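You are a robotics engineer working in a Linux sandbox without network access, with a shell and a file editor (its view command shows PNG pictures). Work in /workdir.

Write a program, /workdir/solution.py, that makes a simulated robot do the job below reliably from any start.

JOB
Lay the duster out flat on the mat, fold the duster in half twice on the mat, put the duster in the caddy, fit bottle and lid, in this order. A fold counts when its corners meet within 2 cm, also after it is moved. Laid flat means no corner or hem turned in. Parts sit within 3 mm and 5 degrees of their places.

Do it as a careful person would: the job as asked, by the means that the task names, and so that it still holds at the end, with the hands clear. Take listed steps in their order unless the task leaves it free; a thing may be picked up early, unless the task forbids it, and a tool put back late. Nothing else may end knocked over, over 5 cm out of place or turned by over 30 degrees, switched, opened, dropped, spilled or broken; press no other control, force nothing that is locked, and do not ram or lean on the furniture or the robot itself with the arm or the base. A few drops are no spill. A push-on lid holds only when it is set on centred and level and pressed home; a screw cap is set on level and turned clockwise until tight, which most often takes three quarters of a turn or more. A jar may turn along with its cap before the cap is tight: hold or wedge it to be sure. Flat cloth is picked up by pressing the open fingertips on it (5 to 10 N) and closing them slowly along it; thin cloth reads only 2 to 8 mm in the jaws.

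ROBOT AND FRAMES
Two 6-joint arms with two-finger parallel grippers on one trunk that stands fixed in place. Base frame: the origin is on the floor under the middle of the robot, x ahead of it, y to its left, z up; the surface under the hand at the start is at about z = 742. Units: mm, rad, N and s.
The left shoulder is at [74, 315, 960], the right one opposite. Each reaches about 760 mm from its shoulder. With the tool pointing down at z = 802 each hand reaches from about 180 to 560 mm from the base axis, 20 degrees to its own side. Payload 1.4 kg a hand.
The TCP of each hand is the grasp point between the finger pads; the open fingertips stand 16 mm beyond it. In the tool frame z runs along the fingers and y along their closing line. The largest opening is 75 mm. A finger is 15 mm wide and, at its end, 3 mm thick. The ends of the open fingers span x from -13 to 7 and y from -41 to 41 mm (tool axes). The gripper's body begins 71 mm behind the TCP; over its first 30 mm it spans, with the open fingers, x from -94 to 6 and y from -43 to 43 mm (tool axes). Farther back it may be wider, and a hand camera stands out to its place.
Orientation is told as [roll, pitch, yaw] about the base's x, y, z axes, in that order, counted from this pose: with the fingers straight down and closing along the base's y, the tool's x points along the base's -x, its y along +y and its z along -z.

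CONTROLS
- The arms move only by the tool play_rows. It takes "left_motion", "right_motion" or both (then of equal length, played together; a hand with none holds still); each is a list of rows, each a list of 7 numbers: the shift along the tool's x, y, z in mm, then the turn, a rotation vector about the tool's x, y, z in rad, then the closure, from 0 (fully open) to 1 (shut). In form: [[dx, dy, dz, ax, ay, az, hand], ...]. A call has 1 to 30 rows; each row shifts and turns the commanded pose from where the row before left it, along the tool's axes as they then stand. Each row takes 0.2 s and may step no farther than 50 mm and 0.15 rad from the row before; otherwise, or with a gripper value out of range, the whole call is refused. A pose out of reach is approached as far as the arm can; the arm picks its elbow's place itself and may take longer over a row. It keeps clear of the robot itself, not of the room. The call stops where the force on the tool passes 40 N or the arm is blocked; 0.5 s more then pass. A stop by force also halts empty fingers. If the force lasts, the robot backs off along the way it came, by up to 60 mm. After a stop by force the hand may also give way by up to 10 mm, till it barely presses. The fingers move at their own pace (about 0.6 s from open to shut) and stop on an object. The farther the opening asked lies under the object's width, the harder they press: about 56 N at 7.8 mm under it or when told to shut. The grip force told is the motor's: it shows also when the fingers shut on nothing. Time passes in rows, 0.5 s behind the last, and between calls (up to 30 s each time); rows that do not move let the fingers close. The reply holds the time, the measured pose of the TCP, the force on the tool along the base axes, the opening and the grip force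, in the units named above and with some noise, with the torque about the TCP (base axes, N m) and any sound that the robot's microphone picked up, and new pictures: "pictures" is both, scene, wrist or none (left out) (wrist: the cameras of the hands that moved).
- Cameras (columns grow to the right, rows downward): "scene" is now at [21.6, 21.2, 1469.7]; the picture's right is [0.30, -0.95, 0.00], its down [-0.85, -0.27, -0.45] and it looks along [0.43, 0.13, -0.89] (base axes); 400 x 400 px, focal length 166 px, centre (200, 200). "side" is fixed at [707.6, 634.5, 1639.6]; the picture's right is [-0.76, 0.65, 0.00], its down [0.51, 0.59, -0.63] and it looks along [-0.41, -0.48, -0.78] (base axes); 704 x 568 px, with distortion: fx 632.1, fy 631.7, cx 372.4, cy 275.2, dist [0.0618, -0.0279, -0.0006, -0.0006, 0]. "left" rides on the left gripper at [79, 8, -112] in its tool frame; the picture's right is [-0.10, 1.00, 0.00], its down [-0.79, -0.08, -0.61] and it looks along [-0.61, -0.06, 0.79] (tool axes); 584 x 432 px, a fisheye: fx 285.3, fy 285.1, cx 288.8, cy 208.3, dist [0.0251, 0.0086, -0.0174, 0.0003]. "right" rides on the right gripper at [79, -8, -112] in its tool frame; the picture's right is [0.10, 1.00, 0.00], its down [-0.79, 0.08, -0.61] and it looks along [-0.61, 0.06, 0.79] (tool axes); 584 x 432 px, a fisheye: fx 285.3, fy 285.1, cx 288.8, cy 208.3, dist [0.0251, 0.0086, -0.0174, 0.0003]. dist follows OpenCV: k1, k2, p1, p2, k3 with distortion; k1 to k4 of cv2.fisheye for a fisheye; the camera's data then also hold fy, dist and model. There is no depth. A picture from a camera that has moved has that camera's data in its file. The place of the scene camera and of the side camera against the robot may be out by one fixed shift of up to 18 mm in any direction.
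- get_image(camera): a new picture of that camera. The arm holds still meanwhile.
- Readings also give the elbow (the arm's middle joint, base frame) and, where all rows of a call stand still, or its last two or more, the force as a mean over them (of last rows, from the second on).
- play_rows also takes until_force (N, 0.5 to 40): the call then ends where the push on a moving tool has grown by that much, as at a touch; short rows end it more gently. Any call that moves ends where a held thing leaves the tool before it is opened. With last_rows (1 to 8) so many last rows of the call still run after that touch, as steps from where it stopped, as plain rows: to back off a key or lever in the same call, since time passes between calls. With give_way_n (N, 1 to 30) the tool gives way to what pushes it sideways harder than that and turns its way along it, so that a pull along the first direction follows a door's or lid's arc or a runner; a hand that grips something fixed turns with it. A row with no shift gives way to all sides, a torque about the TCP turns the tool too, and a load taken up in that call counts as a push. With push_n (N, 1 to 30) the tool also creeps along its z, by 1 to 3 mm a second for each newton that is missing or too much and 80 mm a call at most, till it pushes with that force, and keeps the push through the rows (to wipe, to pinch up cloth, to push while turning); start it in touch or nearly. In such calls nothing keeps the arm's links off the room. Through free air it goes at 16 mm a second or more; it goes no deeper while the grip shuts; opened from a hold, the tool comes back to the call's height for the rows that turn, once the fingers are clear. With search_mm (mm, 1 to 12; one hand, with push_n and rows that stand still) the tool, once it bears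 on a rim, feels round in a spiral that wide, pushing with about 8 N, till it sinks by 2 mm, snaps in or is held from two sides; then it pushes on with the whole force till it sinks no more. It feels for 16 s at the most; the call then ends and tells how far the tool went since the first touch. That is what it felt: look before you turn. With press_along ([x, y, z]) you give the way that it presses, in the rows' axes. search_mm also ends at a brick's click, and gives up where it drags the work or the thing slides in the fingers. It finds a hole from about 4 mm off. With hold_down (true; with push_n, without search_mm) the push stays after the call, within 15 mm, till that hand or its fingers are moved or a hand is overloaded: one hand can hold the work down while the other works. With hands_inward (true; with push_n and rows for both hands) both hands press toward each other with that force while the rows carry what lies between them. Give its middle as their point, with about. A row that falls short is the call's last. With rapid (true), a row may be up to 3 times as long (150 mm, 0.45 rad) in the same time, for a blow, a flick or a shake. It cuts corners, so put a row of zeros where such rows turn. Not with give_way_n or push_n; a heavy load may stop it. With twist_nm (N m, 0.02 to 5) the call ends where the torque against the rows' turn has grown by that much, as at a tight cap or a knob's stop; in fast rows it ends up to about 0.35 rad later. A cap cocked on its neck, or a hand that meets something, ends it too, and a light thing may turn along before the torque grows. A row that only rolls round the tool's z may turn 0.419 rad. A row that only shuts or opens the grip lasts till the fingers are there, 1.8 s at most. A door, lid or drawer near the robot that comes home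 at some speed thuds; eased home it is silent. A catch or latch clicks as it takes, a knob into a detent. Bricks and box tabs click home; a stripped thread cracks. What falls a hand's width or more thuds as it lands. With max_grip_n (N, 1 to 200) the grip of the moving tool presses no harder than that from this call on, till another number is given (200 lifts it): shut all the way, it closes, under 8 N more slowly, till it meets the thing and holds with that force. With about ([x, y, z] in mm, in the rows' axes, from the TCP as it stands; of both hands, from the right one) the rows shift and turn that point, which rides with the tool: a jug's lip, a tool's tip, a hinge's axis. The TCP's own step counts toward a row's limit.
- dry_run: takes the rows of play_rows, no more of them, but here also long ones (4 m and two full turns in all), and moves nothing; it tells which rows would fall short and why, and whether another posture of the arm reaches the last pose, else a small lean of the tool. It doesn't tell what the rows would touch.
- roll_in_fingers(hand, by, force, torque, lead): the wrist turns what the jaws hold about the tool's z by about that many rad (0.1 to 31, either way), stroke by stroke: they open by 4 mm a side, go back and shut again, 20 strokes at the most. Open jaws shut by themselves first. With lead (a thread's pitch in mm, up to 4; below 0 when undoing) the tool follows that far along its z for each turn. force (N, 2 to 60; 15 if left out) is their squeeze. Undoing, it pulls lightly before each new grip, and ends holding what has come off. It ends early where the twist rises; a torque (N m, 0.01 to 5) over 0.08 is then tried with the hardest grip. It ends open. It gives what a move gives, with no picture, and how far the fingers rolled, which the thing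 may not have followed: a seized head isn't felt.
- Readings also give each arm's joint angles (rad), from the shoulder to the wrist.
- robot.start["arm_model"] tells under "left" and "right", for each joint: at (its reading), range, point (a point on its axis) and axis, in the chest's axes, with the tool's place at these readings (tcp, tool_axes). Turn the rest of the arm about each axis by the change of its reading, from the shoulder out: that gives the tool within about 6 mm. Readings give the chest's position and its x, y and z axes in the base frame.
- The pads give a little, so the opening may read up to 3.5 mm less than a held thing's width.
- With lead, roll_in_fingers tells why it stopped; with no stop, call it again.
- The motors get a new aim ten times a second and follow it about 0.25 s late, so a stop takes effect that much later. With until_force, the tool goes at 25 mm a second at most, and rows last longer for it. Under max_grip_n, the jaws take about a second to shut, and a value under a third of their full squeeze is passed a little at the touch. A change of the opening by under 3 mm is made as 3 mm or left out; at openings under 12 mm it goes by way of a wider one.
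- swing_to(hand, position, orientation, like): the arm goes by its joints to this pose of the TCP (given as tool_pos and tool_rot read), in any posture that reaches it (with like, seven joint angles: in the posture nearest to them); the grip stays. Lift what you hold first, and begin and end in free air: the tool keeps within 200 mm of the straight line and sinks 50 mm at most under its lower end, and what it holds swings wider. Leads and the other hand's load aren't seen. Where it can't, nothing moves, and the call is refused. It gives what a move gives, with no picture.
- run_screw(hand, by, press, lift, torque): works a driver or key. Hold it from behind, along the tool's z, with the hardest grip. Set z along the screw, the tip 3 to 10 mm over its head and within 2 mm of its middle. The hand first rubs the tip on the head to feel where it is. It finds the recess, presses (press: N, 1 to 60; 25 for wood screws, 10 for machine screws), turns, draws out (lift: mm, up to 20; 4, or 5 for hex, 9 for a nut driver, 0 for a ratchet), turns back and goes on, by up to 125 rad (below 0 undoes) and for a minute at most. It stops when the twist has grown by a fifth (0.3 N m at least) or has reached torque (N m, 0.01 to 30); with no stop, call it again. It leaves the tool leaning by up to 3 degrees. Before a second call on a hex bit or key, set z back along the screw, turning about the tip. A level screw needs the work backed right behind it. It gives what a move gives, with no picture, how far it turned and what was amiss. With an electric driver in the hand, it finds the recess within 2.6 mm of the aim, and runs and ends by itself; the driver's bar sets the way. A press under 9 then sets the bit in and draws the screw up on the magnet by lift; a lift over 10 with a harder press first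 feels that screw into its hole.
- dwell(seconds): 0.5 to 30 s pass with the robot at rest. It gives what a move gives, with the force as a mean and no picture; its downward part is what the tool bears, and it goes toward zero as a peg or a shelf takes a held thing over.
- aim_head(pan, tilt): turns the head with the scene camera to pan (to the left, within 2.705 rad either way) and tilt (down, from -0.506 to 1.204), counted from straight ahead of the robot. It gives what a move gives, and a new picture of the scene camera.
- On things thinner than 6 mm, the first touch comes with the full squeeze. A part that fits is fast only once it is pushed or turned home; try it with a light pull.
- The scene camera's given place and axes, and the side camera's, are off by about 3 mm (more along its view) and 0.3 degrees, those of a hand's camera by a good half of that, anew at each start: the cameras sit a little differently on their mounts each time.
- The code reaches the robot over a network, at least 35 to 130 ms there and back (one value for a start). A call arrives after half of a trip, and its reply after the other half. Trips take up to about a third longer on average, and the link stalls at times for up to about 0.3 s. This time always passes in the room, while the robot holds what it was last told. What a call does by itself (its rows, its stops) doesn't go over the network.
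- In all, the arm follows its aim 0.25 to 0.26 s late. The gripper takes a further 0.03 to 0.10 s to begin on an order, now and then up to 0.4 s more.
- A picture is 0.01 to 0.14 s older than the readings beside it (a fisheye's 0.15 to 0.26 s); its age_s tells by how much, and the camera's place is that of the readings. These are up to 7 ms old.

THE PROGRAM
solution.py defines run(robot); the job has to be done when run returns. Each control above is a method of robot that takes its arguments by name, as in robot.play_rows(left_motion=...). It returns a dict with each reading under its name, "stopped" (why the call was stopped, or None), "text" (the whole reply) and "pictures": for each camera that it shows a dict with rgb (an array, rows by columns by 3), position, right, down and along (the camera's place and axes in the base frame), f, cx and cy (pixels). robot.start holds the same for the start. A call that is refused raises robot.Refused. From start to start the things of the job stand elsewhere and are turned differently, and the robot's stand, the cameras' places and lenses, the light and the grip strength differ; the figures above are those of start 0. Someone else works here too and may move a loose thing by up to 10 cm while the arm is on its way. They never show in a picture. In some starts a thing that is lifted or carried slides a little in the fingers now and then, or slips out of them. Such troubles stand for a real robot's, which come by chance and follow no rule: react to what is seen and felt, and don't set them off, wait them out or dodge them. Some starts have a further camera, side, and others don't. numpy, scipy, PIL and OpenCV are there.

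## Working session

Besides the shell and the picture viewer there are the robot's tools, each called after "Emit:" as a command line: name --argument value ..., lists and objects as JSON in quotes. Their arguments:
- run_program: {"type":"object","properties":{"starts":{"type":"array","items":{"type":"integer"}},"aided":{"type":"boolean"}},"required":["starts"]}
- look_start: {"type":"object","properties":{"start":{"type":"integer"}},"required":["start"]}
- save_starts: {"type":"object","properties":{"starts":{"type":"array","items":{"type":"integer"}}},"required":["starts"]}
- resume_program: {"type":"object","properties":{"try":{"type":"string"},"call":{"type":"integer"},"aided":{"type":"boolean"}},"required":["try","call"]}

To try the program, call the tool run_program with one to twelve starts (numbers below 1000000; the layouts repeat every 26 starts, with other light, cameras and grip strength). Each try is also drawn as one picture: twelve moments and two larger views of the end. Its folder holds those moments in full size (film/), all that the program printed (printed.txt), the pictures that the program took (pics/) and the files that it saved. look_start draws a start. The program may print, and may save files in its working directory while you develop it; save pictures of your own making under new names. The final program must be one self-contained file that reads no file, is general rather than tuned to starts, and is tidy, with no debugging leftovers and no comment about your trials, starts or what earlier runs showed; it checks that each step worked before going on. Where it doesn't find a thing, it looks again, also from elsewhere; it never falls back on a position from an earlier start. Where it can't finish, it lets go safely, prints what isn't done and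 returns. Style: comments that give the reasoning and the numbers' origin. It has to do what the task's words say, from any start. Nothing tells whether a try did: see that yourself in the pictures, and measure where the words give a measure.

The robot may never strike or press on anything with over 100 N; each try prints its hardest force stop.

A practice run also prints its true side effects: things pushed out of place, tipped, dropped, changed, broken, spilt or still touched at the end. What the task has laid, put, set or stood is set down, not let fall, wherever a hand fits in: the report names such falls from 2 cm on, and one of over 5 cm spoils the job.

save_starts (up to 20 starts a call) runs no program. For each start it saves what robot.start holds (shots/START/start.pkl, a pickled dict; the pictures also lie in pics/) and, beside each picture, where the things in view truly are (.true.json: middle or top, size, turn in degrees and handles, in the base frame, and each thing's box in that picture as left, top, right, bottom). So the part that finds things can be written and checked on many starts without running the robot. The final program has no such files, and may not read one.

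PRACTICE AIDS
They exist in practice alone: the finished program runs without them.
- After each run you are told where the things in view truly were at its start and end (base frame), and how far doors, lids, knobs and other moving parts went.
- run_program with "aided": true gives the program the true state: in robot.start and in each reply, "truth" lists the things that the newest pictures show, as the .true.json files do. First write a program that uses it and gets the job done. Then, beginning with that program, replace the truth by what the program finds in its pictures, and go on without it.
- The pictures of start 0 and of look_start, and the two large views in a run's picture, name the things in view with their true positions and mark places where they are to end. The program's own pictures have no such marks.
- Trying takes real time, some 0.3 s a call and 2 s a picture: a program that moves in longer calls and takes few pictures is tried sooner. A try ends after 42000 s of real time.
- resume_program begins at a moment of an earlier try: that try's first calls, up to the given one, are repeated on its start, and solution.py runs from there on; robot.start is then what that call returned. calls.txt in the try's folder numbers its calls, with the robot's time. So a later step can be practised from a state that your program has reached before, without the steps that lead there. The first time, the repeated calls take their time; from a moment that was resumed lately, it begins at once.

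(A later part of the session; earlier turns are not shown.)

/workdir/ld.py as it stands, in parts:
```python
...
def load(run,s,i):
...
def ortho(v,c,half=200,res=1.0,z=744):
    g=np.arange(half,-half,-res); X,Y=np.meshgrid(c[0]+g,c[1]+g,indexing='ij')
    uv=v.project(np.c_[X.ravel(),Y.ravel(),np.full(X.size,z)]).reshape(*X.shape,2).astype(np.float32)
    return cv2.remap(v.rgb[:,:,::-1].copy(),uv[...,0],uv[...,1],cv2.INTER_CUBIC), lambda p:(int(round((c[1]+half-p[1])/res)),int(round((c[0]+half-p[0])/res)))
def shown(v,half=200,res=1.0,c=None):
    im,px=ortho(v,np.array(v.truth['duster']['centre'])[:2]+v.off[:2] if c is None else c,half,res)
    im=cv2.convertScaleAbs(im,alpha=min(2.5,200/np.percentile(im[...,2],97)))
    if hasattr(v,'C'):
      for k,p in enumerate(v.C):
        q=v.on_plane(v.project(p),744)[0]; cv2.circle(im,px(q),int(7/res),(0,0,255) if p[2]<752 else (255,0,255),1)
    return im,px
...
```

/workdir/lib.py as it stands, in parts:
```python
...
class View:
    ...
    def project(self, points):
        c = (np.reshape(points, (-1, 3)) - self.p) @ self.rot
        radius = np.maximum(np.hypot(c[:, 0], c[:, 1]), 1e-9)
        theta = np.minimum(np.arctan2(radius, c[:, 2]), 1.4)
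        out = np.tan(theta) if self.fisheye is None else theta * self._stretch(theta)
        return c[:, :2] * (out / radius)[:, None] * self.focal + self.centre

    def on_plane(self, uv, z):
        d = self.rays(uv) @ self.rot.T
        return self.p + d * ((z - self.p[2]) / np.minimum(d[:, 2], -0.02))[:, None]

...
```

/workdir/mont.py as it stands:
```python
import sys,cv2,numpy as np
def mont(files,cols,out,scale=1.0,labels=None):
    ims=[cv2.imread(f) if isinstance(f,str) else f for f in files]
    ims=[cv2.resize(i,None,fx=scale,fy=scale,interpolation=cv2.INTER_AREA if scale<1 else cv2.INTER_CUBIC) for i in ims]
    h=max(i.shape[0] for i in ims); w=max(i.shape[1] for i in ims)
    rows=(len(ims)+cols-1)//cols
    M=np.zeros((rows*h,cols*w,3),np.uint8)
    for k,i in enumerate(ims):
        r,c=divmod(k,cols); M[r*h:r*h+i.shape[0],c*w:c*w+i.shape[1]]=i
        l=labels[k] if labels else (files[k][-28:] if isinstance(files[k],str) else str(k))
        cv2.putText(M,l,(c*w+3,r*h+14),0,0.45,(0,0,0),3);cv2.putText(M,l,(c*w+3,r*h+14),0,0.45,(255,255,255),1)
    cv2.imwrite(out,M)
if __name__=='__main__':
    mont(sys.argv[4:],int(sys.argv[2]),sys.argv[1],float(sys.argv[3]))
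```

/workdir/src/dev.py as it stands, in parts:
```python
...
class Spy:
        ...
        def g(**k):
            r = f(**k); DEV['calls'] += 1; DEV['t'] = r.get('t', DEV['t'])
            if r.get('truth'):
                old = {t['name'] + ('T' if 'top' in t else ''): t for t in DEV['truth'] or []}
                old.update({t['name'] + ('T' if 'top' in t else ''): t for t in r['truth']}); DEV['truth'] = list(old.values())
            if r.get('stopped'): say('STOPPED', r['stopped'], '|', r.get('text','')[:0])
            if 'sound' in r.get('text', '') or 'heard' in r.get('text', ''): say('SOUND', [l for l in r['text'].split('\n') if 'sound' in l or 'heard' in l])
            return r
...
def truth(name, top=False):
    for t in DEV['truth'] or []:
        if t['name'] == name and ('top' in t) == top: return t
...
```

```bash
cd /workdir; cat > t13.py <<'E'
import re,glob,collections
rows=[]
for s in range(12):
    pend={}; lastview={}
    for l in open(f'runs/009_start{s}/dev.txt'):
        m=re.search(r'(grips|second) (left|right) \[(.*?)\] q (\S+) own (\d) (\S+) yaw-out (\S+) pitch (\S+)',l)
        if m: pend[m[2]]=(int(m[5]),float(m[6]),int(m[7]),float(m[8]),float(m[3].split()[2]))
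        m=re.search(r'view (\d+) pinch (left|right)',l)
        if m: lastview[m[2]]=int(m[1])
        m=re.search(r'held .* \[(\S+), (\S+)\]',l)
        if m:
            for h,w in zip(('left','right'),(float(m[1]),float(m[2]))):
                if h in pend and w<20: rows.append((s,h,*pend[h],w,lastview.get(h)))
            pend={}
c=collections.Counter()
for r in rows:
    c[('odd' if r[2]%2 else 'even') if r[3]<6 else 'other', 'in' if abs(r[4])>90 else 'out', r[7]>0.9]+=1
for k in sorted(c): print(k,c[k])
print([ (r[0],r[8],r[7]) for r in rows if r[2]%2 and r[3]<6])
print([ (r[0],r[8],r[7]) for r in rows if r[2]%2==0 and r[3]<6])
E
python3 t13.py; which gcc cc g++ clang tcc rustc go; python3 -c "import numba" ; python3 -c "import mujoco"; pip list 2>/dev/null | head -40; nproc
```

```text
('even', 'in', True) 16
('even', 'out', True) 12
('odd', 'in', False) 23
('odd', 'in', True) 4
('odd', 'out', False) 12
('odd', 'out', True) 10
('other', 'in', False) 13
('other', 'in', True) 24
('other', 'out', False) 10
('other', 'out', True) 23
[(0, 15, 0.0), (0, 18, 0.0), (0, 27, 0.0), (0, 40, 0.0), (1, 15, 0.0), (1, 18, 0.0), (1, 21, 0.0), (1, 24, 0.0), (1, 27, 0.6), (1, 33, 1.8), (1, 40, 0.0), (2, 25, 1.6), (2, 29, 0.0), (2, 33, 1.9), (2, 38, 1.6), (3, 22, 2.6), (3, 24, 0.0), (3, 29, 0.0), (3, 34, 0.0), (3, 39, 1.6), (3, 41, 0.0), (3, 46, 1.6), (3, 48, 0.0), (3, 53, 0.0), (4, 27, 1.5), (4, 46, 0.0), (5, 17, 0.0), (5, 23, 0.0), (6, 17, 0.0), (6, 26, 0.0), (6, 34, 1.4), (7, 31, 0.0), (7, 35, 1.4), (7, 43, 0.0), (7, 40, 0.0), (8, 15, 1.7), (8, 21, 0.0), (9, 33, 1.2), (9, 44, 2.8), (10, 15, 1.2), (10, 17, 0.0), (10, 21, 0.0), (10, 37, 0.0), (10, 53, 0.0), (11, 21, 0.0), (11, 28, 0.0), (11, 31, 0.0), (11, 34, 0.0), (11, 37, 0.0)]
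[(0, 28, 1.8), (0, 30, 1.8), (0, 41, 2.1), (0, 46, 2.1), (0, 48, 2.3), (1, 39, 2.0), (2, 37, 1.9), (2, 42, 2.2), (2, 49, 1.9), (4, 41, 2.2), (5, 22, 1.7), (6, 22, 1.6), (6, 27, 1.8), (6, 32, 1.4), (6, 47, 1.8), (8, 17, 1.9), (8, 33, 1.9), (8, 36, 1.9), (8, 40, 2.2), (8, 52, 1.9), (9, 27, 2.0), (9, 40, 2.4), (9, 45, 2.0), (10, 28, 1.9), (11, 17, 1.4), (11, 24, 2.1), (11, 40, 2.1), (11, 44, 2.4)]
2which: no gcc in (/usr/local/sbin:/usr/local/bin:/usr/sbin:/usr/bin:/sbin:/bin)
which: no cc in (/usr/local/sbin:/usr/local/bin:/usr/sbin:/usr/bin:/sbin:/bin)
which: no g++ in (/usr/local/sbin:/usr/local/bin:/usr/sbin:/usr/bin:/sbin:/bin)
which: no clang in (/usr/local/sbin:/usr/local/bin:/usr/sbin:/usr/bin:/sbin:/bin)
which: no tcc in (/usr/local/sbin:/usr/local/bin:/usr/sbin:/usr/bin:/sbin:/bin)
which: no rustc in (/usr/local/sbin:/usr/local/bin:/usr/sbin:/usr/bin:/sbin:/bin)
which: no go in (/usr/local/sbin:/usr/local/bin:/usr/sbin:/usr/bin:/sbin:/bin)
Traceback (most recent call last):
  File "<string>", line 1, in <module>
    import numba
ModuleNotFoundError: No module named 'numba'
```

```bash
cd /workdir; cat > t14.py <<'E'
from ld import *
L=[(0,27),(1,40),(2,38),(2,42),(2,43),(3,29),(8,21),(9,44),(9,45),(11,28),(7,40),(10,37)]
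ims=[cv2.convertScaleAbs(load('009',s,i).rgb[:330,60:520,::-1].copy(),alpha=1.3) for s,i in L]
mont(ims,4,'v/a.png',1.0,[str(l) for l in L])
E
python3 t14.py
```

```text
(no output)
```

View /workdir/v/a.png

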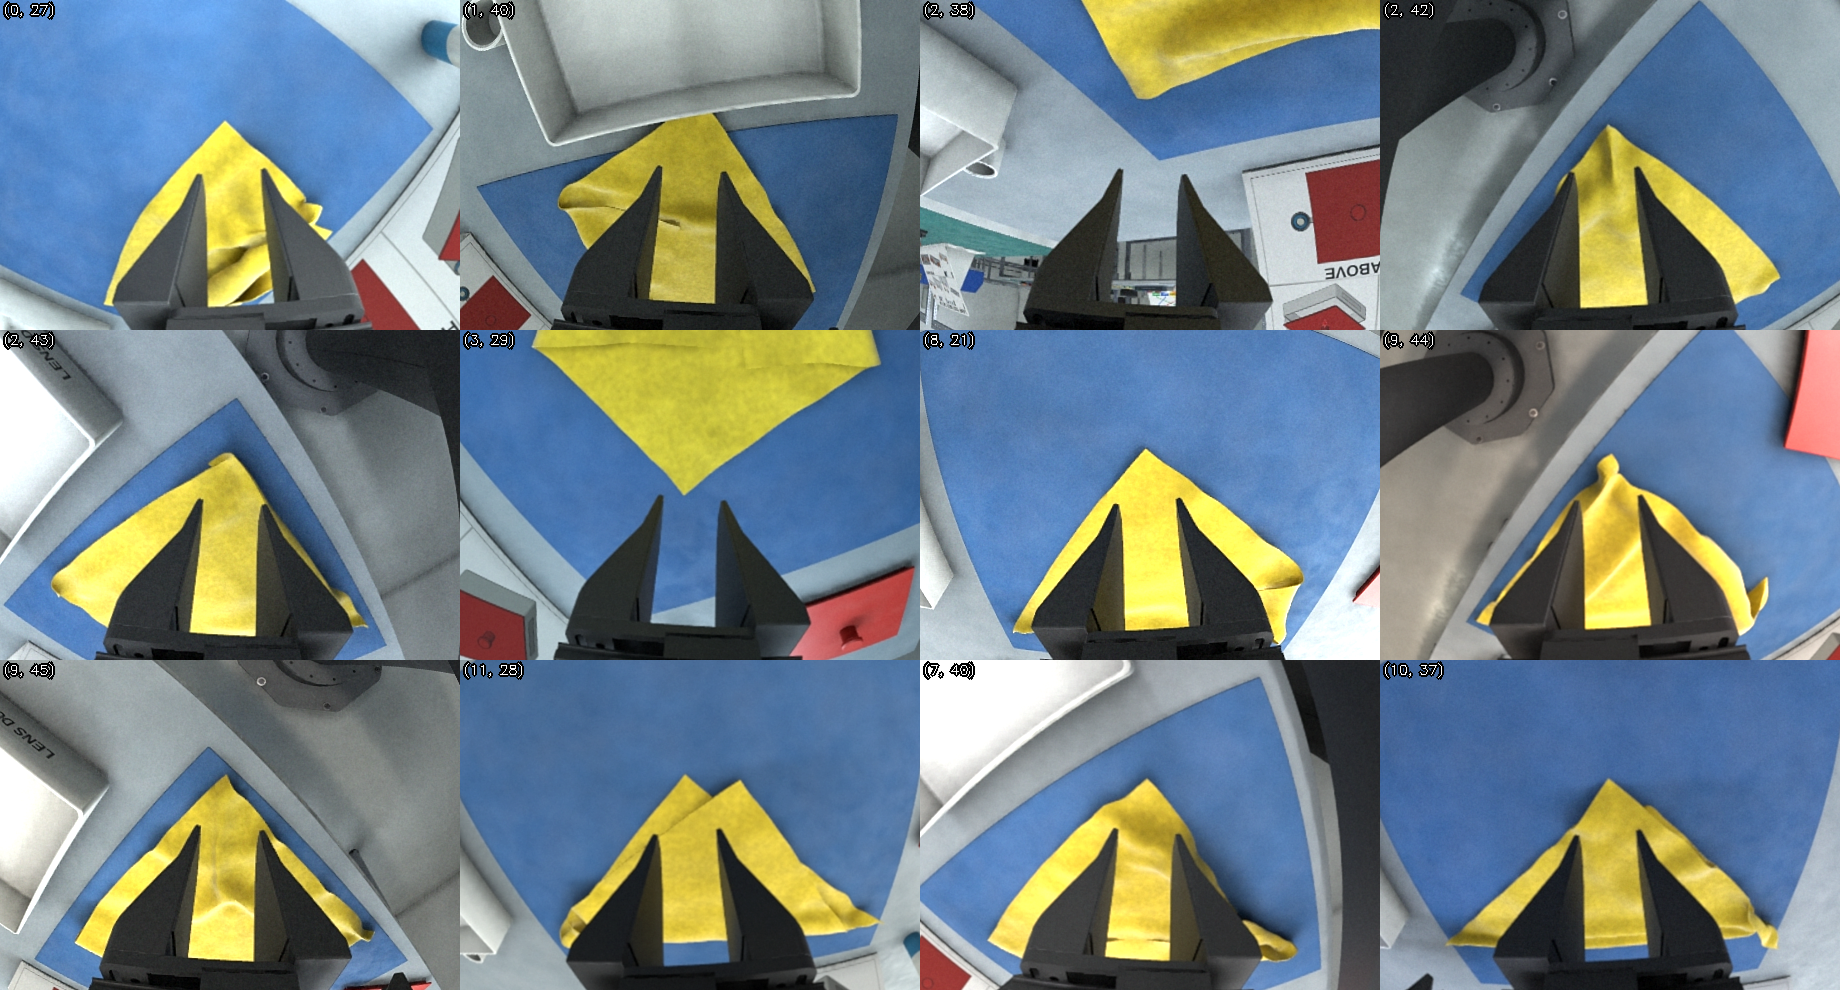

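```bash
cd /workdir; cat > rv.py <<'E'
import sys,re
from ld import *
# rv.py run starts : top-down of the last survey before each ROUND line (+ final)
run=sys.argv[1]; ims=[];labs=[]; cols=int(sys.argv[3]) if len(sys.argv)>3 else 8
for s in sys.argv[2].split(','):
    last=None; row=[]; note=''
    for l in open(f'runs/{run}_start{s}/dev.txt'):
        m=re.search(r'view (\d+) look_at',l)
        if m: last=int(m[1])
        m=re.search(r'(grips|second) (left|right) .* own (\d) (\S+)',l)
        if m and row: row[-1][1]+=' %s%s%s'%(m[2][0].upper() if m[1]=='grips' else m[2][0],m[3],'' if float(m[4])<8 else '~')
        m=re.search(r'held .* \[(\S+), (\S+)\]',l)
        if m and row: row[-1][1]+=':'+''.join('+' if .9<float(w)<20 else '-' for w in (m[1],m[2]))
        if 'ROUND' in l: row.append([last,f's{s}'])
    row.append([last,'end'])
    for i,lab in (row+[[None,'']]*cols)[:cols]:
        if i is None: ims.append(np.zeros((10,10,3),np.uint8)); labs.append(''); continue
        v=load(run,s,i); im,px=shown(v,240,2.0,v.mat.centre)
        for k,p in enumerate(v.C): cv2.putText(im,str(k),px(v.on_plane(v.project(p),744)[0]+(5,-8,0)),0,.45,(0,0,200),1)
        ims.append(im); labs.append(lab)
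mont(ims,cols,'v/a.png',1.0,labs)
E
python3 rv.py 009 0,1,2,3,4,6
```

```text
(no output)
```

View /workdir/v/a.png

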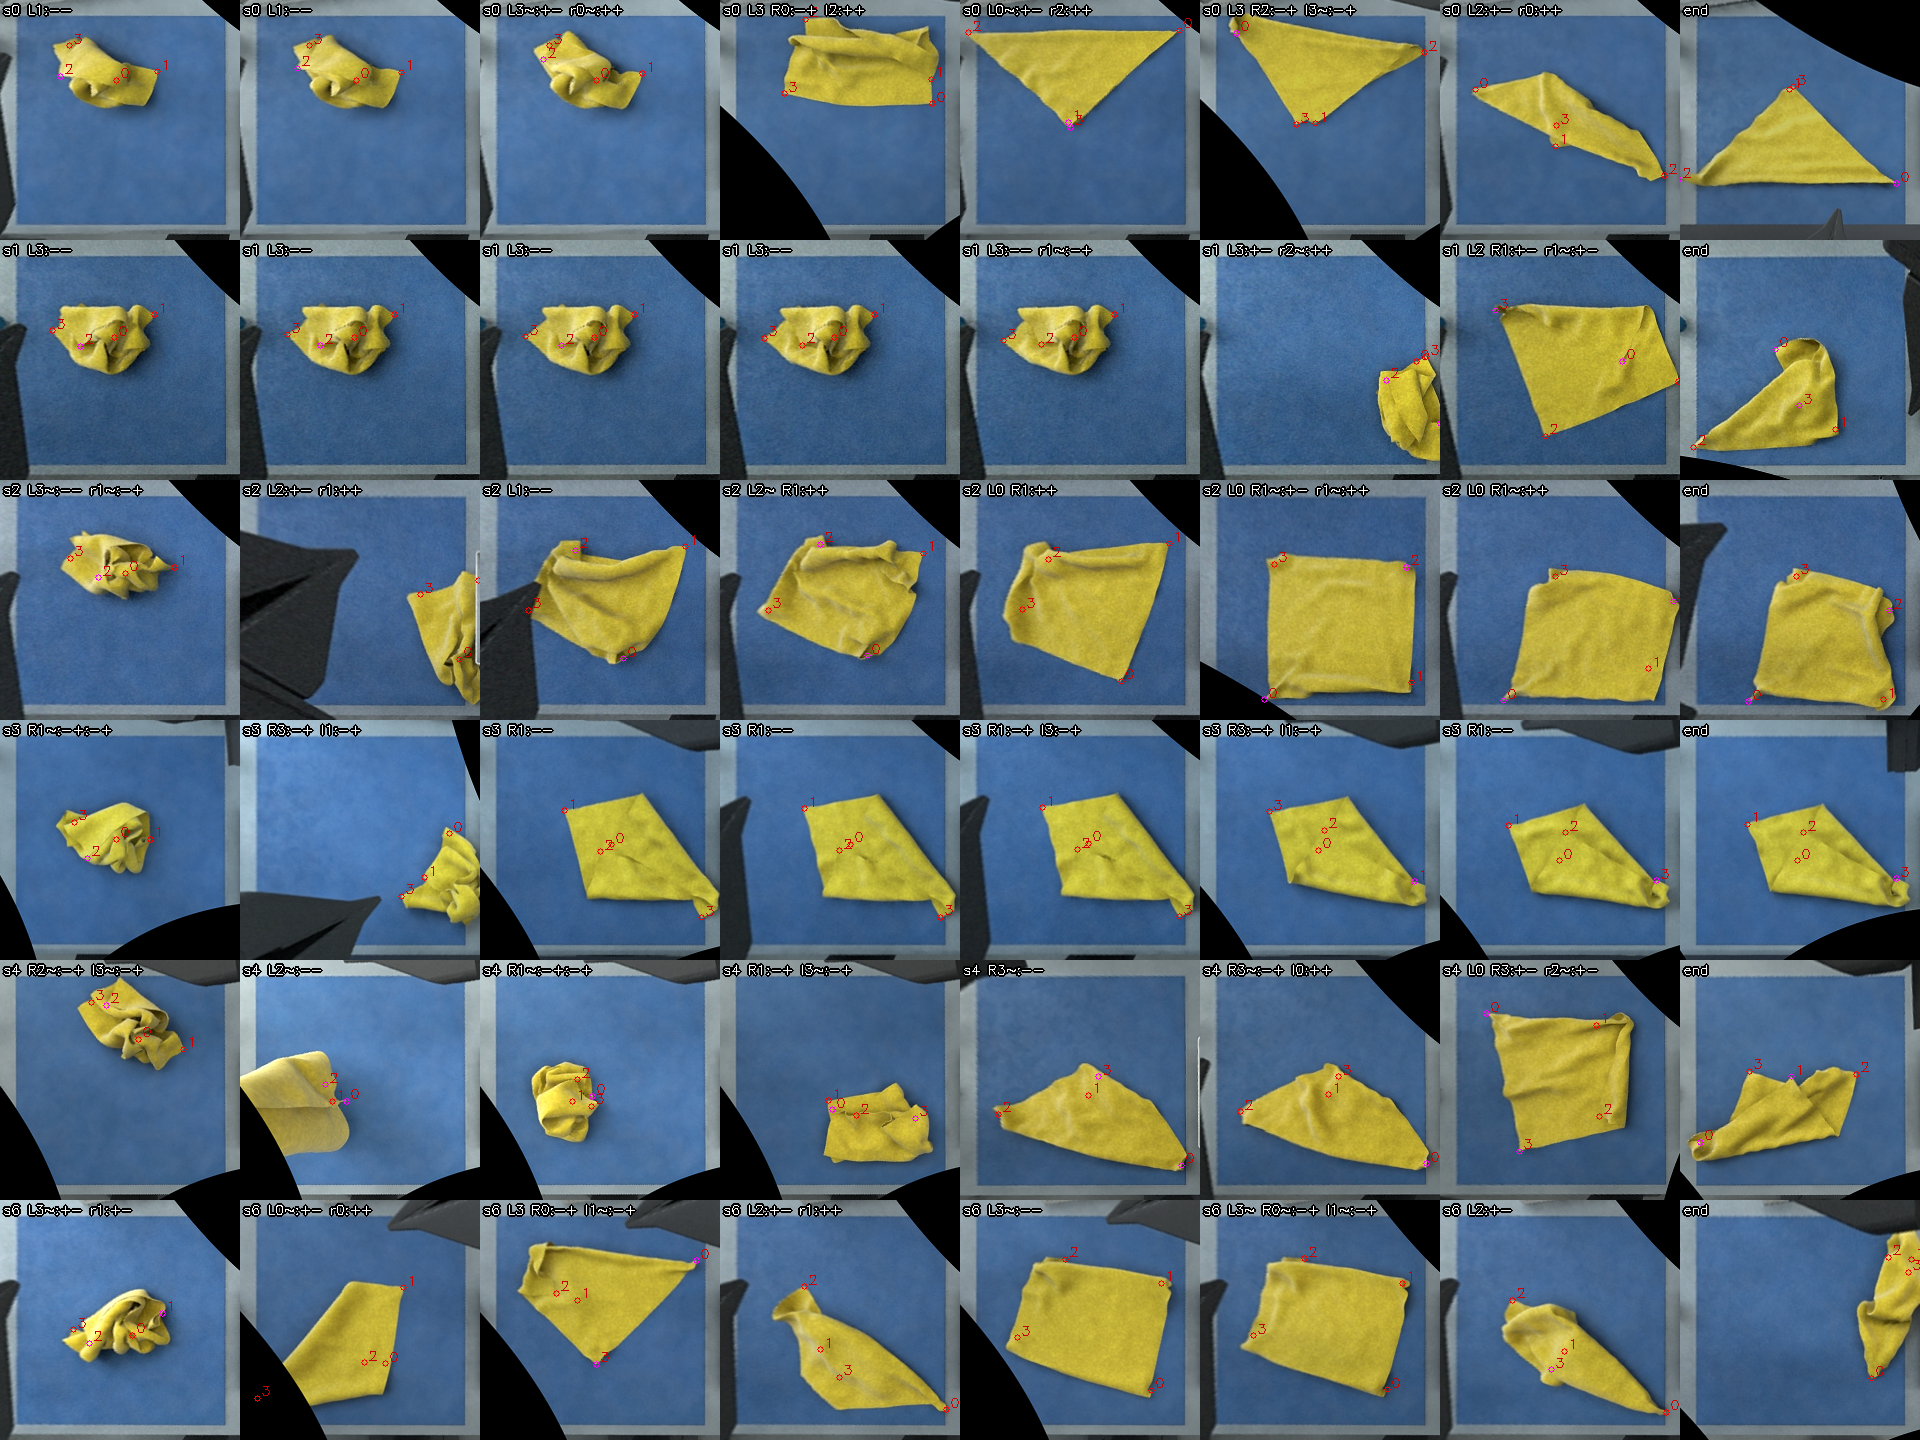

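```bash
cd /workdir; python3 rv.py 009 5,7,8,9,10,11; cp v/a.png v/b.png; grep -H ' side ' runs/009_start*/dev.txt | cut -c1-170
```

```text
runs/009_start0/dev.txt:[80 158s] view 24 side   [[244, -54, 920], [169, -76, 1034], [215, 187, 1092], [218, 219, 956]] 0.18
runs/009_start0/dev.txt:[115 227s] view 31 side   [[224, -129, 1072], [244, 100, 900], [213, 331, 1073], [241, 98, 903]] 0.13
runs/009_start0/dev.txt:[149 298s] view 37 side   [[215, 250, 1058], [211, 94, 939], [237, -83, 1045], [207, 127, 924]] 0.12
runs/009_start0/dev.txt:[209 432s] view 49 side   [[564, -101, 1067], [615, 106, 915], [580, 265, 1072], [598, 109, 901]] 0.20
runs/009_start1/dev.txt:[103 205s] view 30 side   [[598, -42, 883], [635, -82, 1003], [639, 1, 1023], [656, -73, 914]] 0.12
runs/009_start1/dev.txt:[136 277s] view 36 side   [[173, -30, 1054], [290, -127, 906], [255, 140, 818], [247, 186, 1051]] 0.19
runs/009_start10/dev.txt:[82 166s] view 24 side   [[617, -19, 866], [662, -92, 1068], [624, 156, 963], [621, 244, 930]] 0.19
runs/009_start10/dev.txt:[109 212s] view 29 side   [[269, -121, 1071], [204, 108, 906], [263, 310, 1073], [271, 98, 904]] 0.17
runs/009_start10/dev.txt:[156 304s] view 41 side   [[589, -93, 1062], [622, 165, 1000], [691, 243, 904], [634, 28, 852]] 0.12
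runs/009_start10/dev.txt:[192 382s] view 50 side   [[606, -100, 1062], [659, 115, 927], [612, 234, 1073], [675, 106, 981]] 0.20
runs/009_start11/dev.txt:[57 124s] view 18 side   [[294, -88, 1064], [312, 68, 863], [280, 222, 1072], [291, 147, 952]] 0.12
runs/009_start11/dev.txt:[93 198s] view 25 side   [[293, -67, 1061], [307, 65, 910], [302, 307, 1071], [289, 103, 901]] 0.16
runs/009_start11/dev.txt:[166 343s] view 41 side   [[291, -52, 1080], [338, 92, 876], [305, 302, 1073], [315, 88, 927]] 0.17
runs/009_start11/dev.txt:[201 419s] view 47 side   [[312, -91, 1053], [342, 92, 916], [319, 212, 1065], [315, 103, 913]] 0.19
runs/009_start2/dev.txt:[59 117s] view 18 side   [[661, -102, 1057], [625, -153, 1037], [685, -158, 926], [646, -41, 950]] 0.12
runs/009_start2/dev.txt:[93 192s] view 26 side   [[249, 35, 830], [261, -71, 1042], [255, 144, 1057], [235, 236, 954]] 0.19
runs/009_start2/dev.txt:[127 257s] view 34 side   [[228, 37, 847], [268, -82, 1053], [268, 163, 1056], [282, 187, 918]] 0.18
runs/009_start2/dev.txt:[147 305s] view 39 side   [[591, 209, 1069], [626, -79, 1045], [639, -35, 842], [612, 210, 827]] 0.09
runs/009_start2/dev.txt:[180 374s] view 46 side   [[598, 213, 1067], [611, -71, 1005], [644, -87, 878], [594, 151, 828]] 0.12
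runs/009_start2/dev.txt:[199 414s] view 51 side   [[591, 215, 1061], [598, -63, 999], [614, -95, 874], [603, 163, 821]] 0.11
runs/009_start4/dev.txt:[154 326s] view 42 side   [[242, 152, 1077], [281, -98, 1048], [227, -45, 930], [199, 54, 832]] 0.17
runs/009_start6/dev.txt:[83 164s] view 23 side   [[258, -145, 1076], [306, 99, 944], [262, 138, 1029], [259, 41, 865]] 0.16
runs/009_start6/dev.txt:[145 293s] view 35 side   [[254, -123, 827], [264, -128, 1036], [240, 103, 1074], [311, 141, 843]] 0.15
runs/009_start7/dev.txt:[72 144s] view 24 side   [[238, -104, 1023], [259, 68, 871], [252, 237, 1069], [206, 2, 983]] 0.19
runs/009_start7/dev.txt:[110 217s] view 36 side   [[591, -1, 810], [583, -80, 1055], [562, 199, 1060], [583, 32, 936]] 0.12
runs/009_start8/dev.txt:[56 108s] view 18 side   [[240, -148, 1076], [246, 104, 947], [197, 155, 1055], [219, 45, 872]] 0.18
runs/009_start8/dev.txt:[90 183s] view 25 side   [[580, -145, 1063], [605, -43, 842], [602, 217, 883], [613, 136, 999]] 0.13
runs/009_start8/dev.txt:[109 224s] view 30 side   [[578, -147, 1064], [615, -64, 856], [597, 204, 886], [601, 120, 989]] 0.12
runs/009_start8/dev.txt:[142 296s] view 37 side   [[239, -177, 1078], [251, 46, 917], [233, 276, 1067], [243, 42, 896]] 0.11
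runs/009_start8/dev.txt:[193 399s] view 49 side   [[204, -148, 1021], [236, 34, 910], [235, 222, 1078], [210, -10, 943]] 0.16
runs/009_start8/dev.txt:[229 488s] view 56 side   [[589, -151, 1064], [617, 66, 944], [589, 213, 1073], [601, 65, 894]] 0.17
runs/009_start9/dev.txt:[81 165s] view 24 side   [[255, 6, 921], [258, -21, 997], [304, 206, 922], [282, 205, 951]] 0.14
runs/009_start9/dev.txt:[114 240s] view 30 side   [[305, 295, 1072], [271, 73, 905], [274, -49, 964], [294, 84, 872]] 0.15
runs/009_start9/dev.txt:[146 316s] view 36 side   [[646, 224, 810], [660, 228, 1057], [652, 4, 1029], [669, -54, 812]] 0.11
runs/009_start9/dev.txt:[166 353s] view 41 side   [[672, 227, 827], [658, 240, 1059], [650, -23, 1054], [603, -9, 858]] 0.12
runs/009_start9/dev.txt:[185 391s] view 46 side   [[631, 184, 846], [661, 231, 1060], [640, -21, 1010], [671, 23, 780]] 0.12
```

View /workdir/v/b.png

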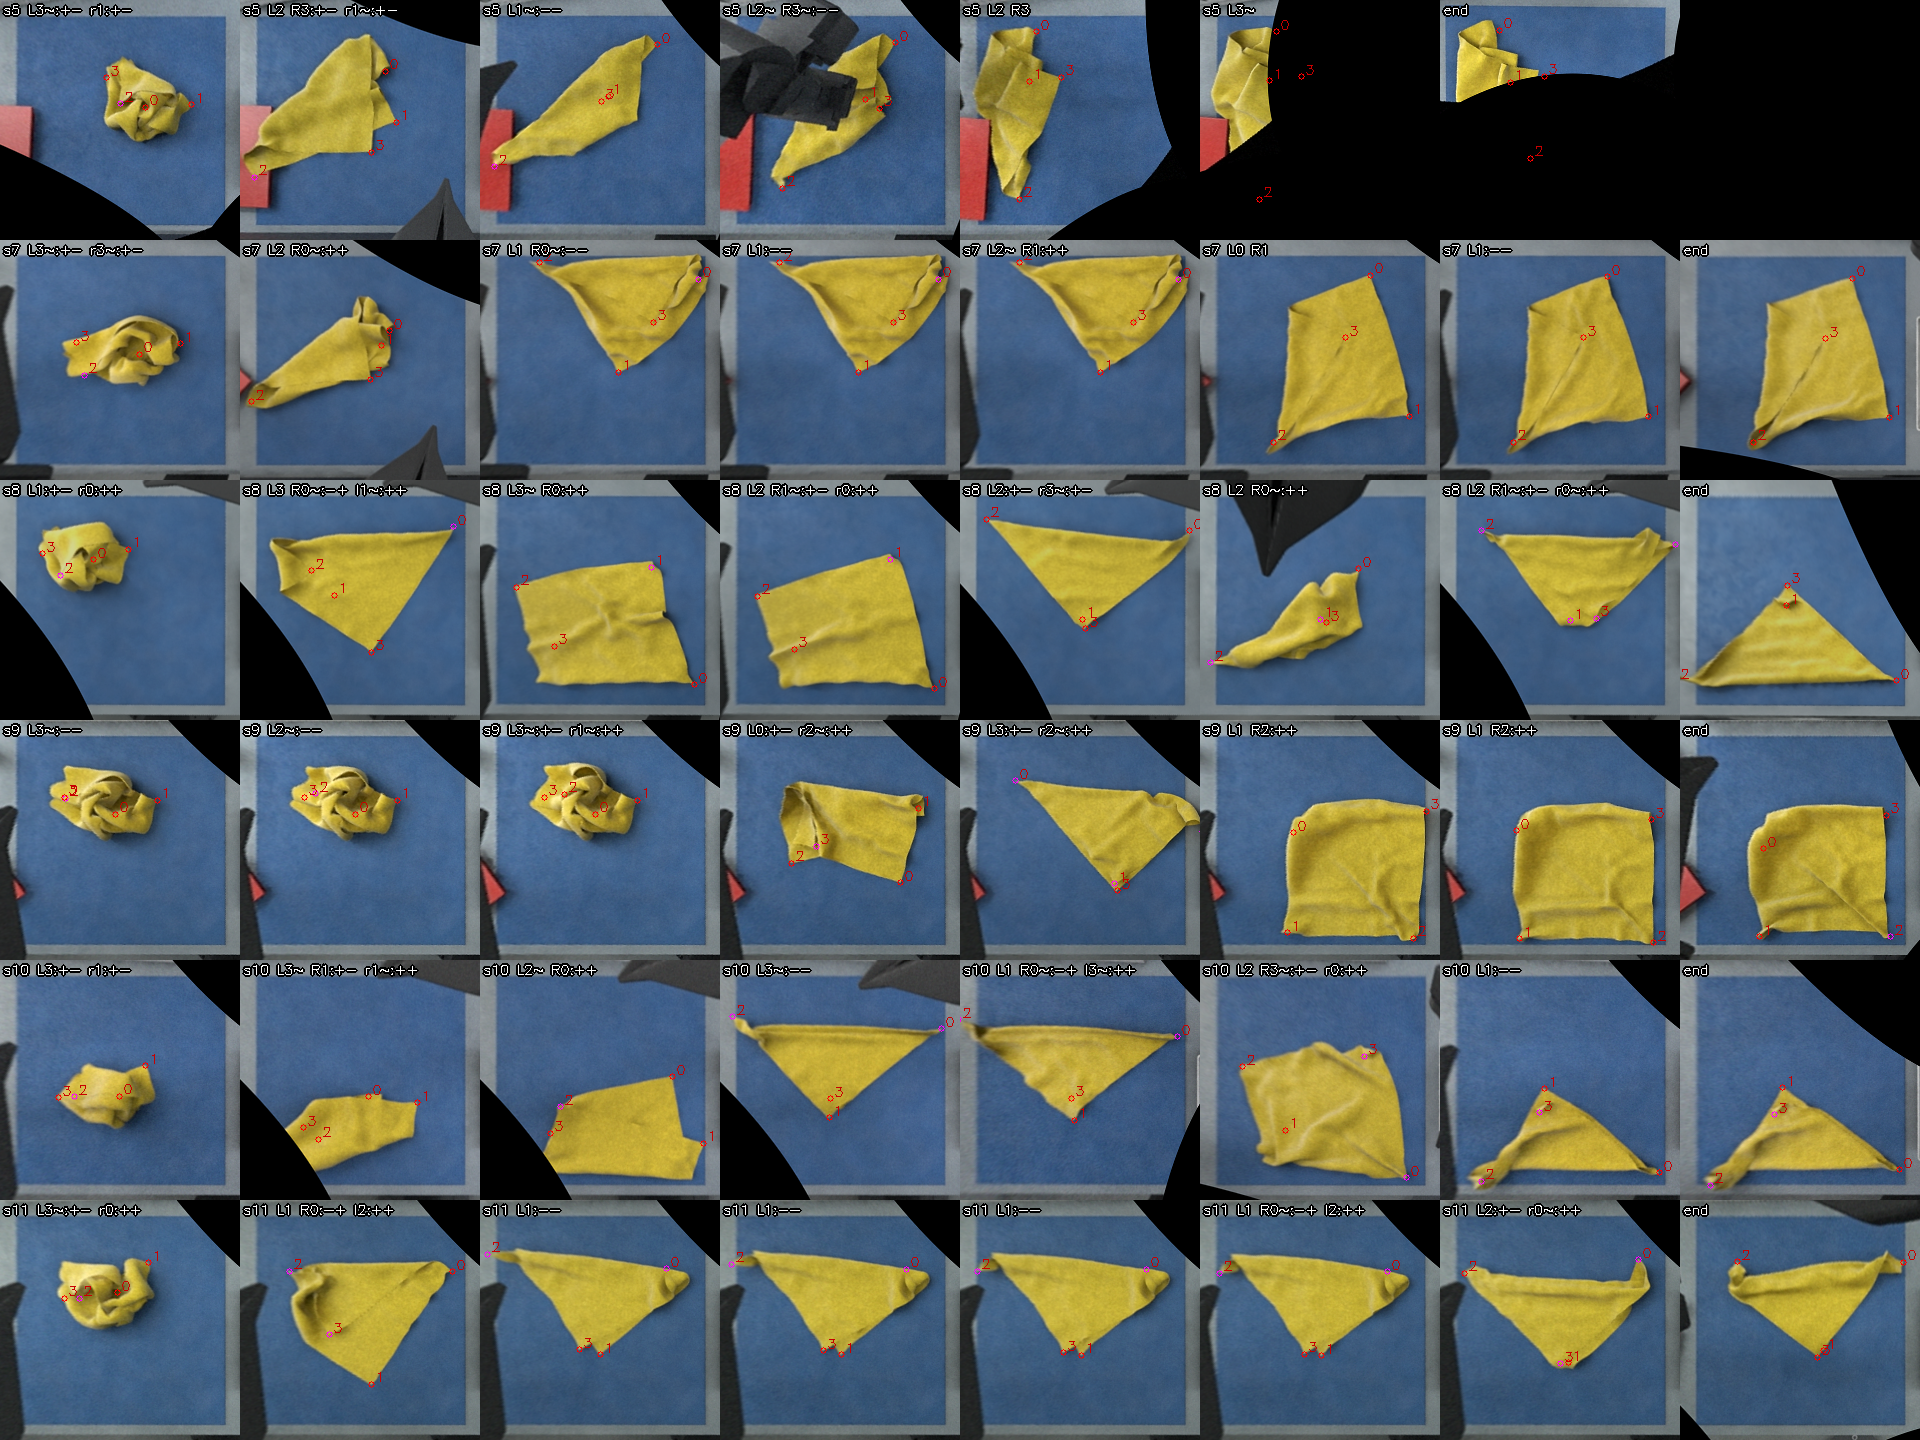

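```bash
cd /workdir; cat > t14.py <<'E'
from ld import *
L=[(2,39),(9,36),(9,41),(9,46),(2,46),(8,25),(0,31),(7,36)]
ims=[]
for s,i in L:
    v=load('009',s,i); uv=v.project(v.C.mean(0)-v.off)[0].astype(int); im=v.rgb[:,:,::-1].copy()
    for k,p in enumerate(v.C): cv2.circle(im,tuple(v.project(p-v.off)[0].astype(int)),3,(0,0,255),1)
    im=cv2.copyMakeBorder(im,150,150,150,150,0); ims.append(im[uv[1]+20:uv[1]+280,uv[0]:uv[0]+300])
mont(ims,4,'v/a.png',1.6,[str(l) for l in L])
E
python3 t14.py; grep stretch runs/009_start{2,9}/dev.txt | cut -c1-150
```

```text
runs/009_start2/dev.txt:[53 110s] stretch 319.71 311.92 [-10.    2.2  -6.7] [-0.6  0.8  1.6]
runs/009_start2/dev.txt:[54 112s] stretch 341.71 334.83 [ 8.7 -2.3  5.2] [-0.8  0.1 -0.5]
runs/009_start2/dev.txt:[55 113s] stretch 363.71 356.53 [ 3.9 -2.   1.2] [-1.4  0.5 -0.8]
runs/009_start2/dev.txt:[56 114s] stretch 385.71 376.19 [-8.9  0.1 -5.3] [ 0.5  1.7 -2.8]
runs/009_start2/dev.txt:[57 115s] stretch 407.71 401.93 [-4.  -0.6 -1.4] [ 2.7  1.1 -1.3]
runs/009_start2/dev.txt:[58 117s] stretch 429.71 421.75 [ 8.2 -1.9  3.9] [ 1.3  1.2 -0.6]
runs/009_start2/dev.txt:[91 191s] stretch 227.77 227.01 [-0.1 -4.4  3.7] [2.4 4.7 3.9]
runs/009_start2/dev.txt:[92 192s] stretch 249.77 234.34 [-0.3 -5.1  4.4] [2.6 6.1 3.9]
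runs/009_start2/dev.txt:[123 254s] stretch 211.35 215.06 [ 0.9 -3.7  4.3] [2.6 4.2 4.1]
runs/009_start2/dev.txt:[124 254s] stretch 233.35 236.30 [ 1.4 -3.2  3.5] [3.2 2.7 3.7]
runs/009_start2/dev.txt:[125 256s] stretch 255.35 250.82 [ 2.7 -4.7  4.2] [2.8 4.7 4.7]
runs/009_start2/dev.txt:[126 257s] stretch 277.35 258.71 [ 1.  -5.   3.8] [2.7 4.9 5.3]
runs/009_start2/dev.txt:[145 304s] stretch 267.62 263.92 [10.  -2.6  5.6] [6.6 2.4 2.2]
runs/009_start2/dev.txt:[146 305s] stretch 289.62 268.46 [-1.9 -1.2 -3.8] [-2.4  1.4 -0.9]
runs/009_start2/dev.txt:[178 373s] stretch 260.30 251.26 [-8.5  1.6 -5.4] [6.9 3.5 1.9]
runs/009_start2/dev.txt:[179 374s] stretch 282.30 265.68 [-2.5 -0.2 -4.7] [7.5 4.1 1.3]
runs/009_start2/dev.txt:[197 413s] stretch 276.96 267.77 [ 7.  -2.1  2.5] [6.5 4.  1.6]
runs/009_start2/dev.txt:[198 414s] stretch 298.96 277.14 [ 8.7 -4.6  3.6] [-1.   1.   0.6]
runs/009_start9/dev.txt:[78 162s] stretch 219.29 215.06 [ 2.7 -3.3  4.6] [5.  5.3 4.8]
runs/009_start9/dev.txt:[79 164s] stretch 241.29 231.45 [ 1.8 -3.7  5.2] [5.9 6.1 4.5]
runs/009_start9/dev.txt:[80 165s] stretch 263.29 239.49 [ 2.5 -5.3  4.6] [4.2 7.6 5.4]
runs/009_start9/dev.txt:[111 237s] stretch 270.76 268.32 [ 2.4 -2.9  3.7] [4.6 5.4 5.3]
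runs/009_start9/dev.txt:[112 238s] stretch 292.76 284.53 [ 2.7 -4.   4.2] [5.2 5.1 4.7]
runs/009_start9/dev.txt:[113 240s] stretch 314.76 297.17 [ 2.6 -4.5  3.6] [3.9 6.1 2.4]
runs/009_start9/dev.txt:[144 315s] stretch 248.15 236.85 [ 8.5 -2.8  2.7] [ 3.9  3.5 -1.7]
runs/009_start9/dev.txt:[145 316s] stretch 270.15 231.99 [-3.7 -1.7 -4. ] [ 3.   4.1 -1.2]
runs/009_start9/dev.txt:[165 353s] stretch 252.00 235.59 [-7.9  0.2 -3.6] [ 0.1  2.6 -0.6]
runs/009_start9/dev.txt:[184 391s] stretch 252.00 225.02 [-1.  -1.8  1.6] [0.5 2.2 2.8]
```

View /workdir/v/a.png

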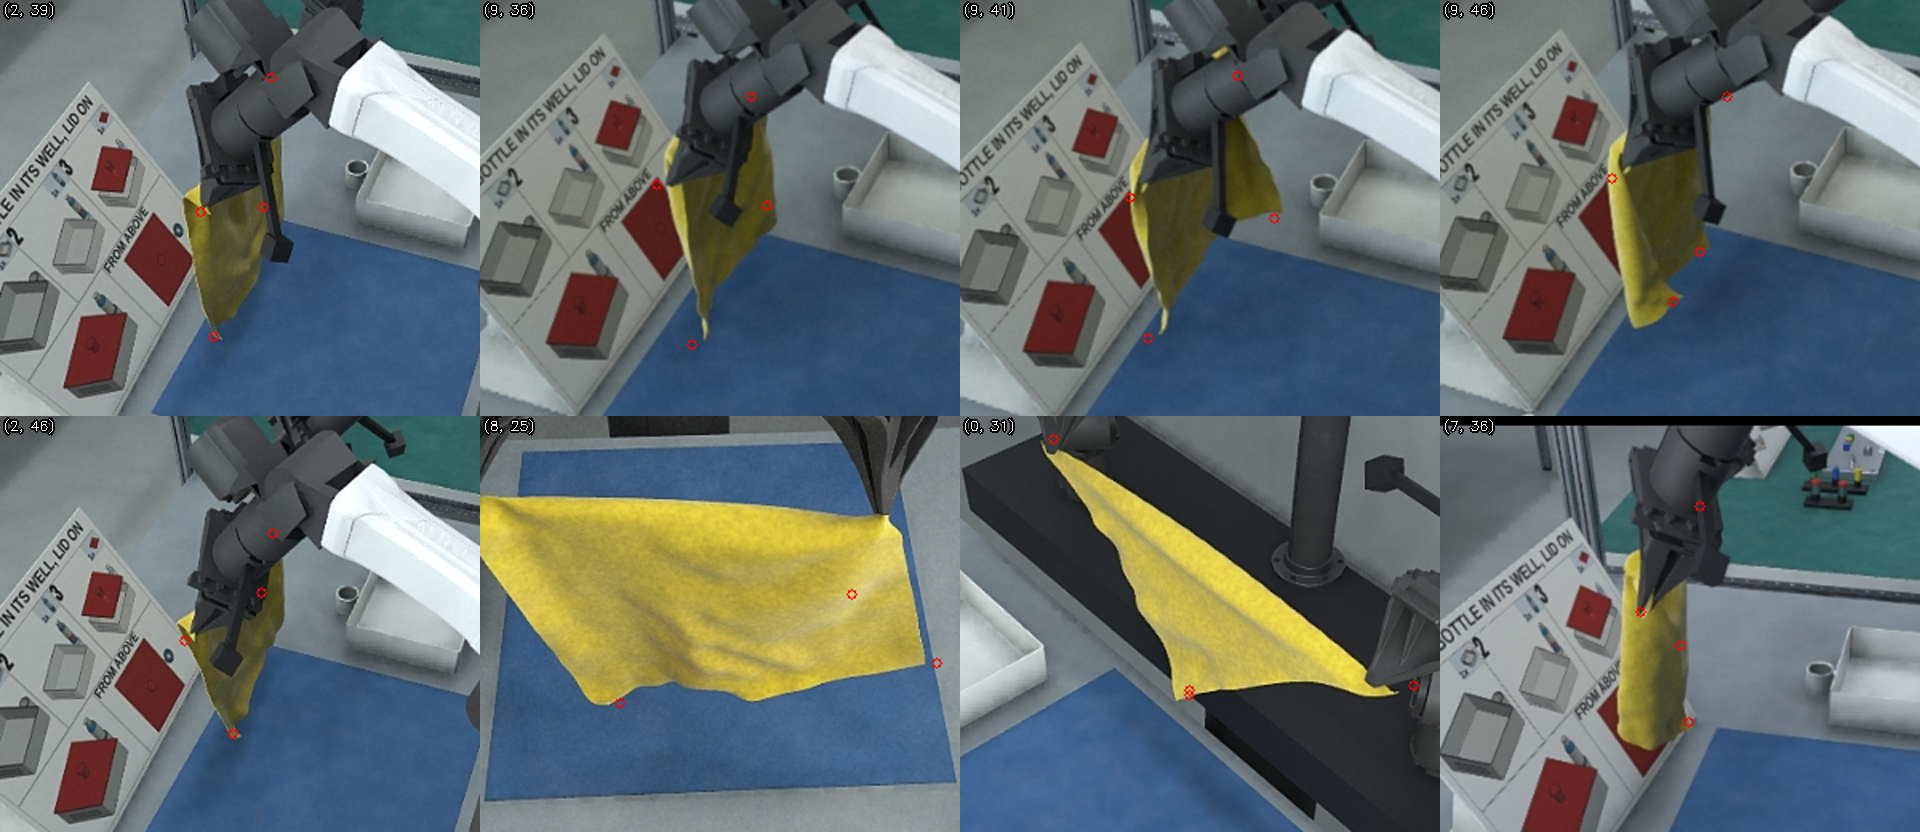

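```bash
cd /workdir; for s in 0 1 2 3 4 6 7 8 9 10 11; do echo -n "s$s: "; grep -A12 'STEP corner' runs/008_start$s/dev.txt | grep -m1 width | tr '\n' ' '; grep -A12 'STEP second' runs/008_start$s/dev.txt | grep -m1 width| tr '\n' ' '; grep -m1 -A3 'rel ' runs/008_start$s/dev.txt | grep side | cut -d' ' -f6- | tr '\n' ' '; grep 'edge' runs/008_start$s/dev.txt | tail -1 | cut -c1-40; echo; done | grep .; cat > t14.py <<'E'
from ld import *
print(load('009',2,39).truth['duster'])
L=[(8,26),(8,27),(9,42),(9,43),(2,40),(2,41)]
ims=[]
for s,i in L:
    v=load('009',s,i); im,px=ortho(v,v.C.mean(0),175,0.55); g=cv2.GaussianBlur(im[...,1].astype(np.float32),(0,0),2.0)
    m=im[...,2]>im[...,0]*1.3; d=(g-np.median(g[m]))/np.median(g[m])
    ims.append(cv2.cvtColor(np.clip(140+d*600,0,255).astype(np.uint8),cv2.COLOR_GRAY2BGR))
mont(ims,3,'v/a.png',1.0,[str(l) for l in L])
E
python3 t14.py
```

```text
s0: [44 74s] width 2.60 [62 104s] width 0.00   [[303, -78, 1178], [249, -64, 984], [360, -112, 954], [299, -91, 1193]] 0.13   [[299, 315, 804], [241, 123, 743], [370, 84, 743], [299, 295, 806]] 0.29 
s1: [45 86s] width 2.20 [63 120s] width 0.00   [[395, -85, 1180], [372, -124, 1103], [460, -181, 1013], [382, -98, 1204]] 0.13   [[399, 304, 807], [431, 237, 744], [465, 58, 747], [398, 277, 818]] 0.25 
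s2: [44 75s] width 1.60 [61 109s] width 1.60   [[369, -99, 959], [452, -58, 831], [411, -53, 946], [400, -94, 1199]] 0.14   [[345, 116, 763], [458, 5, 744], [398, 84, 743], [397, 287, 803]] 0.34 [65 114s] edge 248.29 126.77 [ 3.  -5.4 
s3: [46 85s] width 1.60 [65 123s] width 2.60   [[304, 104, 934], [298, 147, 1179], [244, 167, 926], [350, 142, 808]] 0.14   [[337, -34, 749], [291, -239, 798], [291, -85, 743], [355, 80, 743]] 0.44 [69 129s] edge 237.72 129.97 [ 1.9 13.  
s4: [43 75s] width 1.90 [62 110s] width 1.90   [[384, 181, 792], [311, 194, 909], [337, 194, 1185], [430, 180, 936]] 0.09   [[310, 127, 750], [329, 35, 755], [342, -178, 812], [405, -63, 743]] 0.35 [66 118s] edge 235.17 259.59 [2.  9.8 3.
s6: [44 80s] width 7.40 [61 117s] width 1.80   [[398, -186, 864], [405, -201, 978], [404, -159, 1182], [472, -148, 1002]] 0.10   [[351, -97, 752], [425, 16, 781], [399, 228, 799], [440, 93, 743]] 0.35 [65 125s] edge 257.86 230.30 [ 3.9 -3.7 
s7: [45 76s] width 2.30 [63 104s] width 0.00   [[297, -114, 1172], [352, -91, 923], [321, -79, 939], [295, -89, 1178]] 0.10   [[291, 296, 780], [328, 74, 743], [270, 148, 743], [294, 299, 805]] 0.33 
s8: [44 78s] width 2.20 [62 108s] width 0.00   [[358, -128, 957], [433, -135, 834], [303, -99, 968], [339, -145, 1178]] 0.15   [[368, 62, 750], [443, -38, 746], [340, 135, 743], [337, 236, 812]] 0.33 
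s9: [45 78s] width 7.60 [64 112s] width 0.80   [[441, 22, 743], [505, 52, 743], [412, -130, 818], [394, -53, 745]] 0.24 [68 117s] edge 81.88 116.37 [ 4.5 -2.1  
s10: [44 77s] width 8.10 [63 113s] width 2.80   [[389, -87, 942], [469, -104, 815], [363, -140, 930], [386, -92, 1202]] 0.15   [[402, 113, 743], [468, 27, 744], [368, 73, 743], [395, 277, 822]] 0.32 [67 121s] edge 262.41 122.81 [ 3.5 -5.7 
s11: [45 81s] width 8.00 [64 118s] width 1.40   [[398, -117, 952], [474, -110, 836], [464, -82, 943], [434, -93, 1196]] 0.13   [[366, 115, 745], [487, 23, 743], [455, 123, 743], [445, 283, 825]] 0.36 [68 126s] edge 209.18 81.38 [  4.7 -10.5
{'name': 'duster', 'centre': [620.0, 71.0, 958.0], 'corners': [[626.0, -79.0, 1045.0], [626.0, 217.0, 897.0], [591.0, 209.0, 1069.0], [610.0, -78.0, 1066.0]], 'top_z': 1086.0, 'own_corners': [[591.0, 209.0, 1069.0], [626.0, -79.0, 1045.0], [639.0, -35.0, 842.0], [612.0, 210.0, 827.0]], 'lies_open': 0.09}
```

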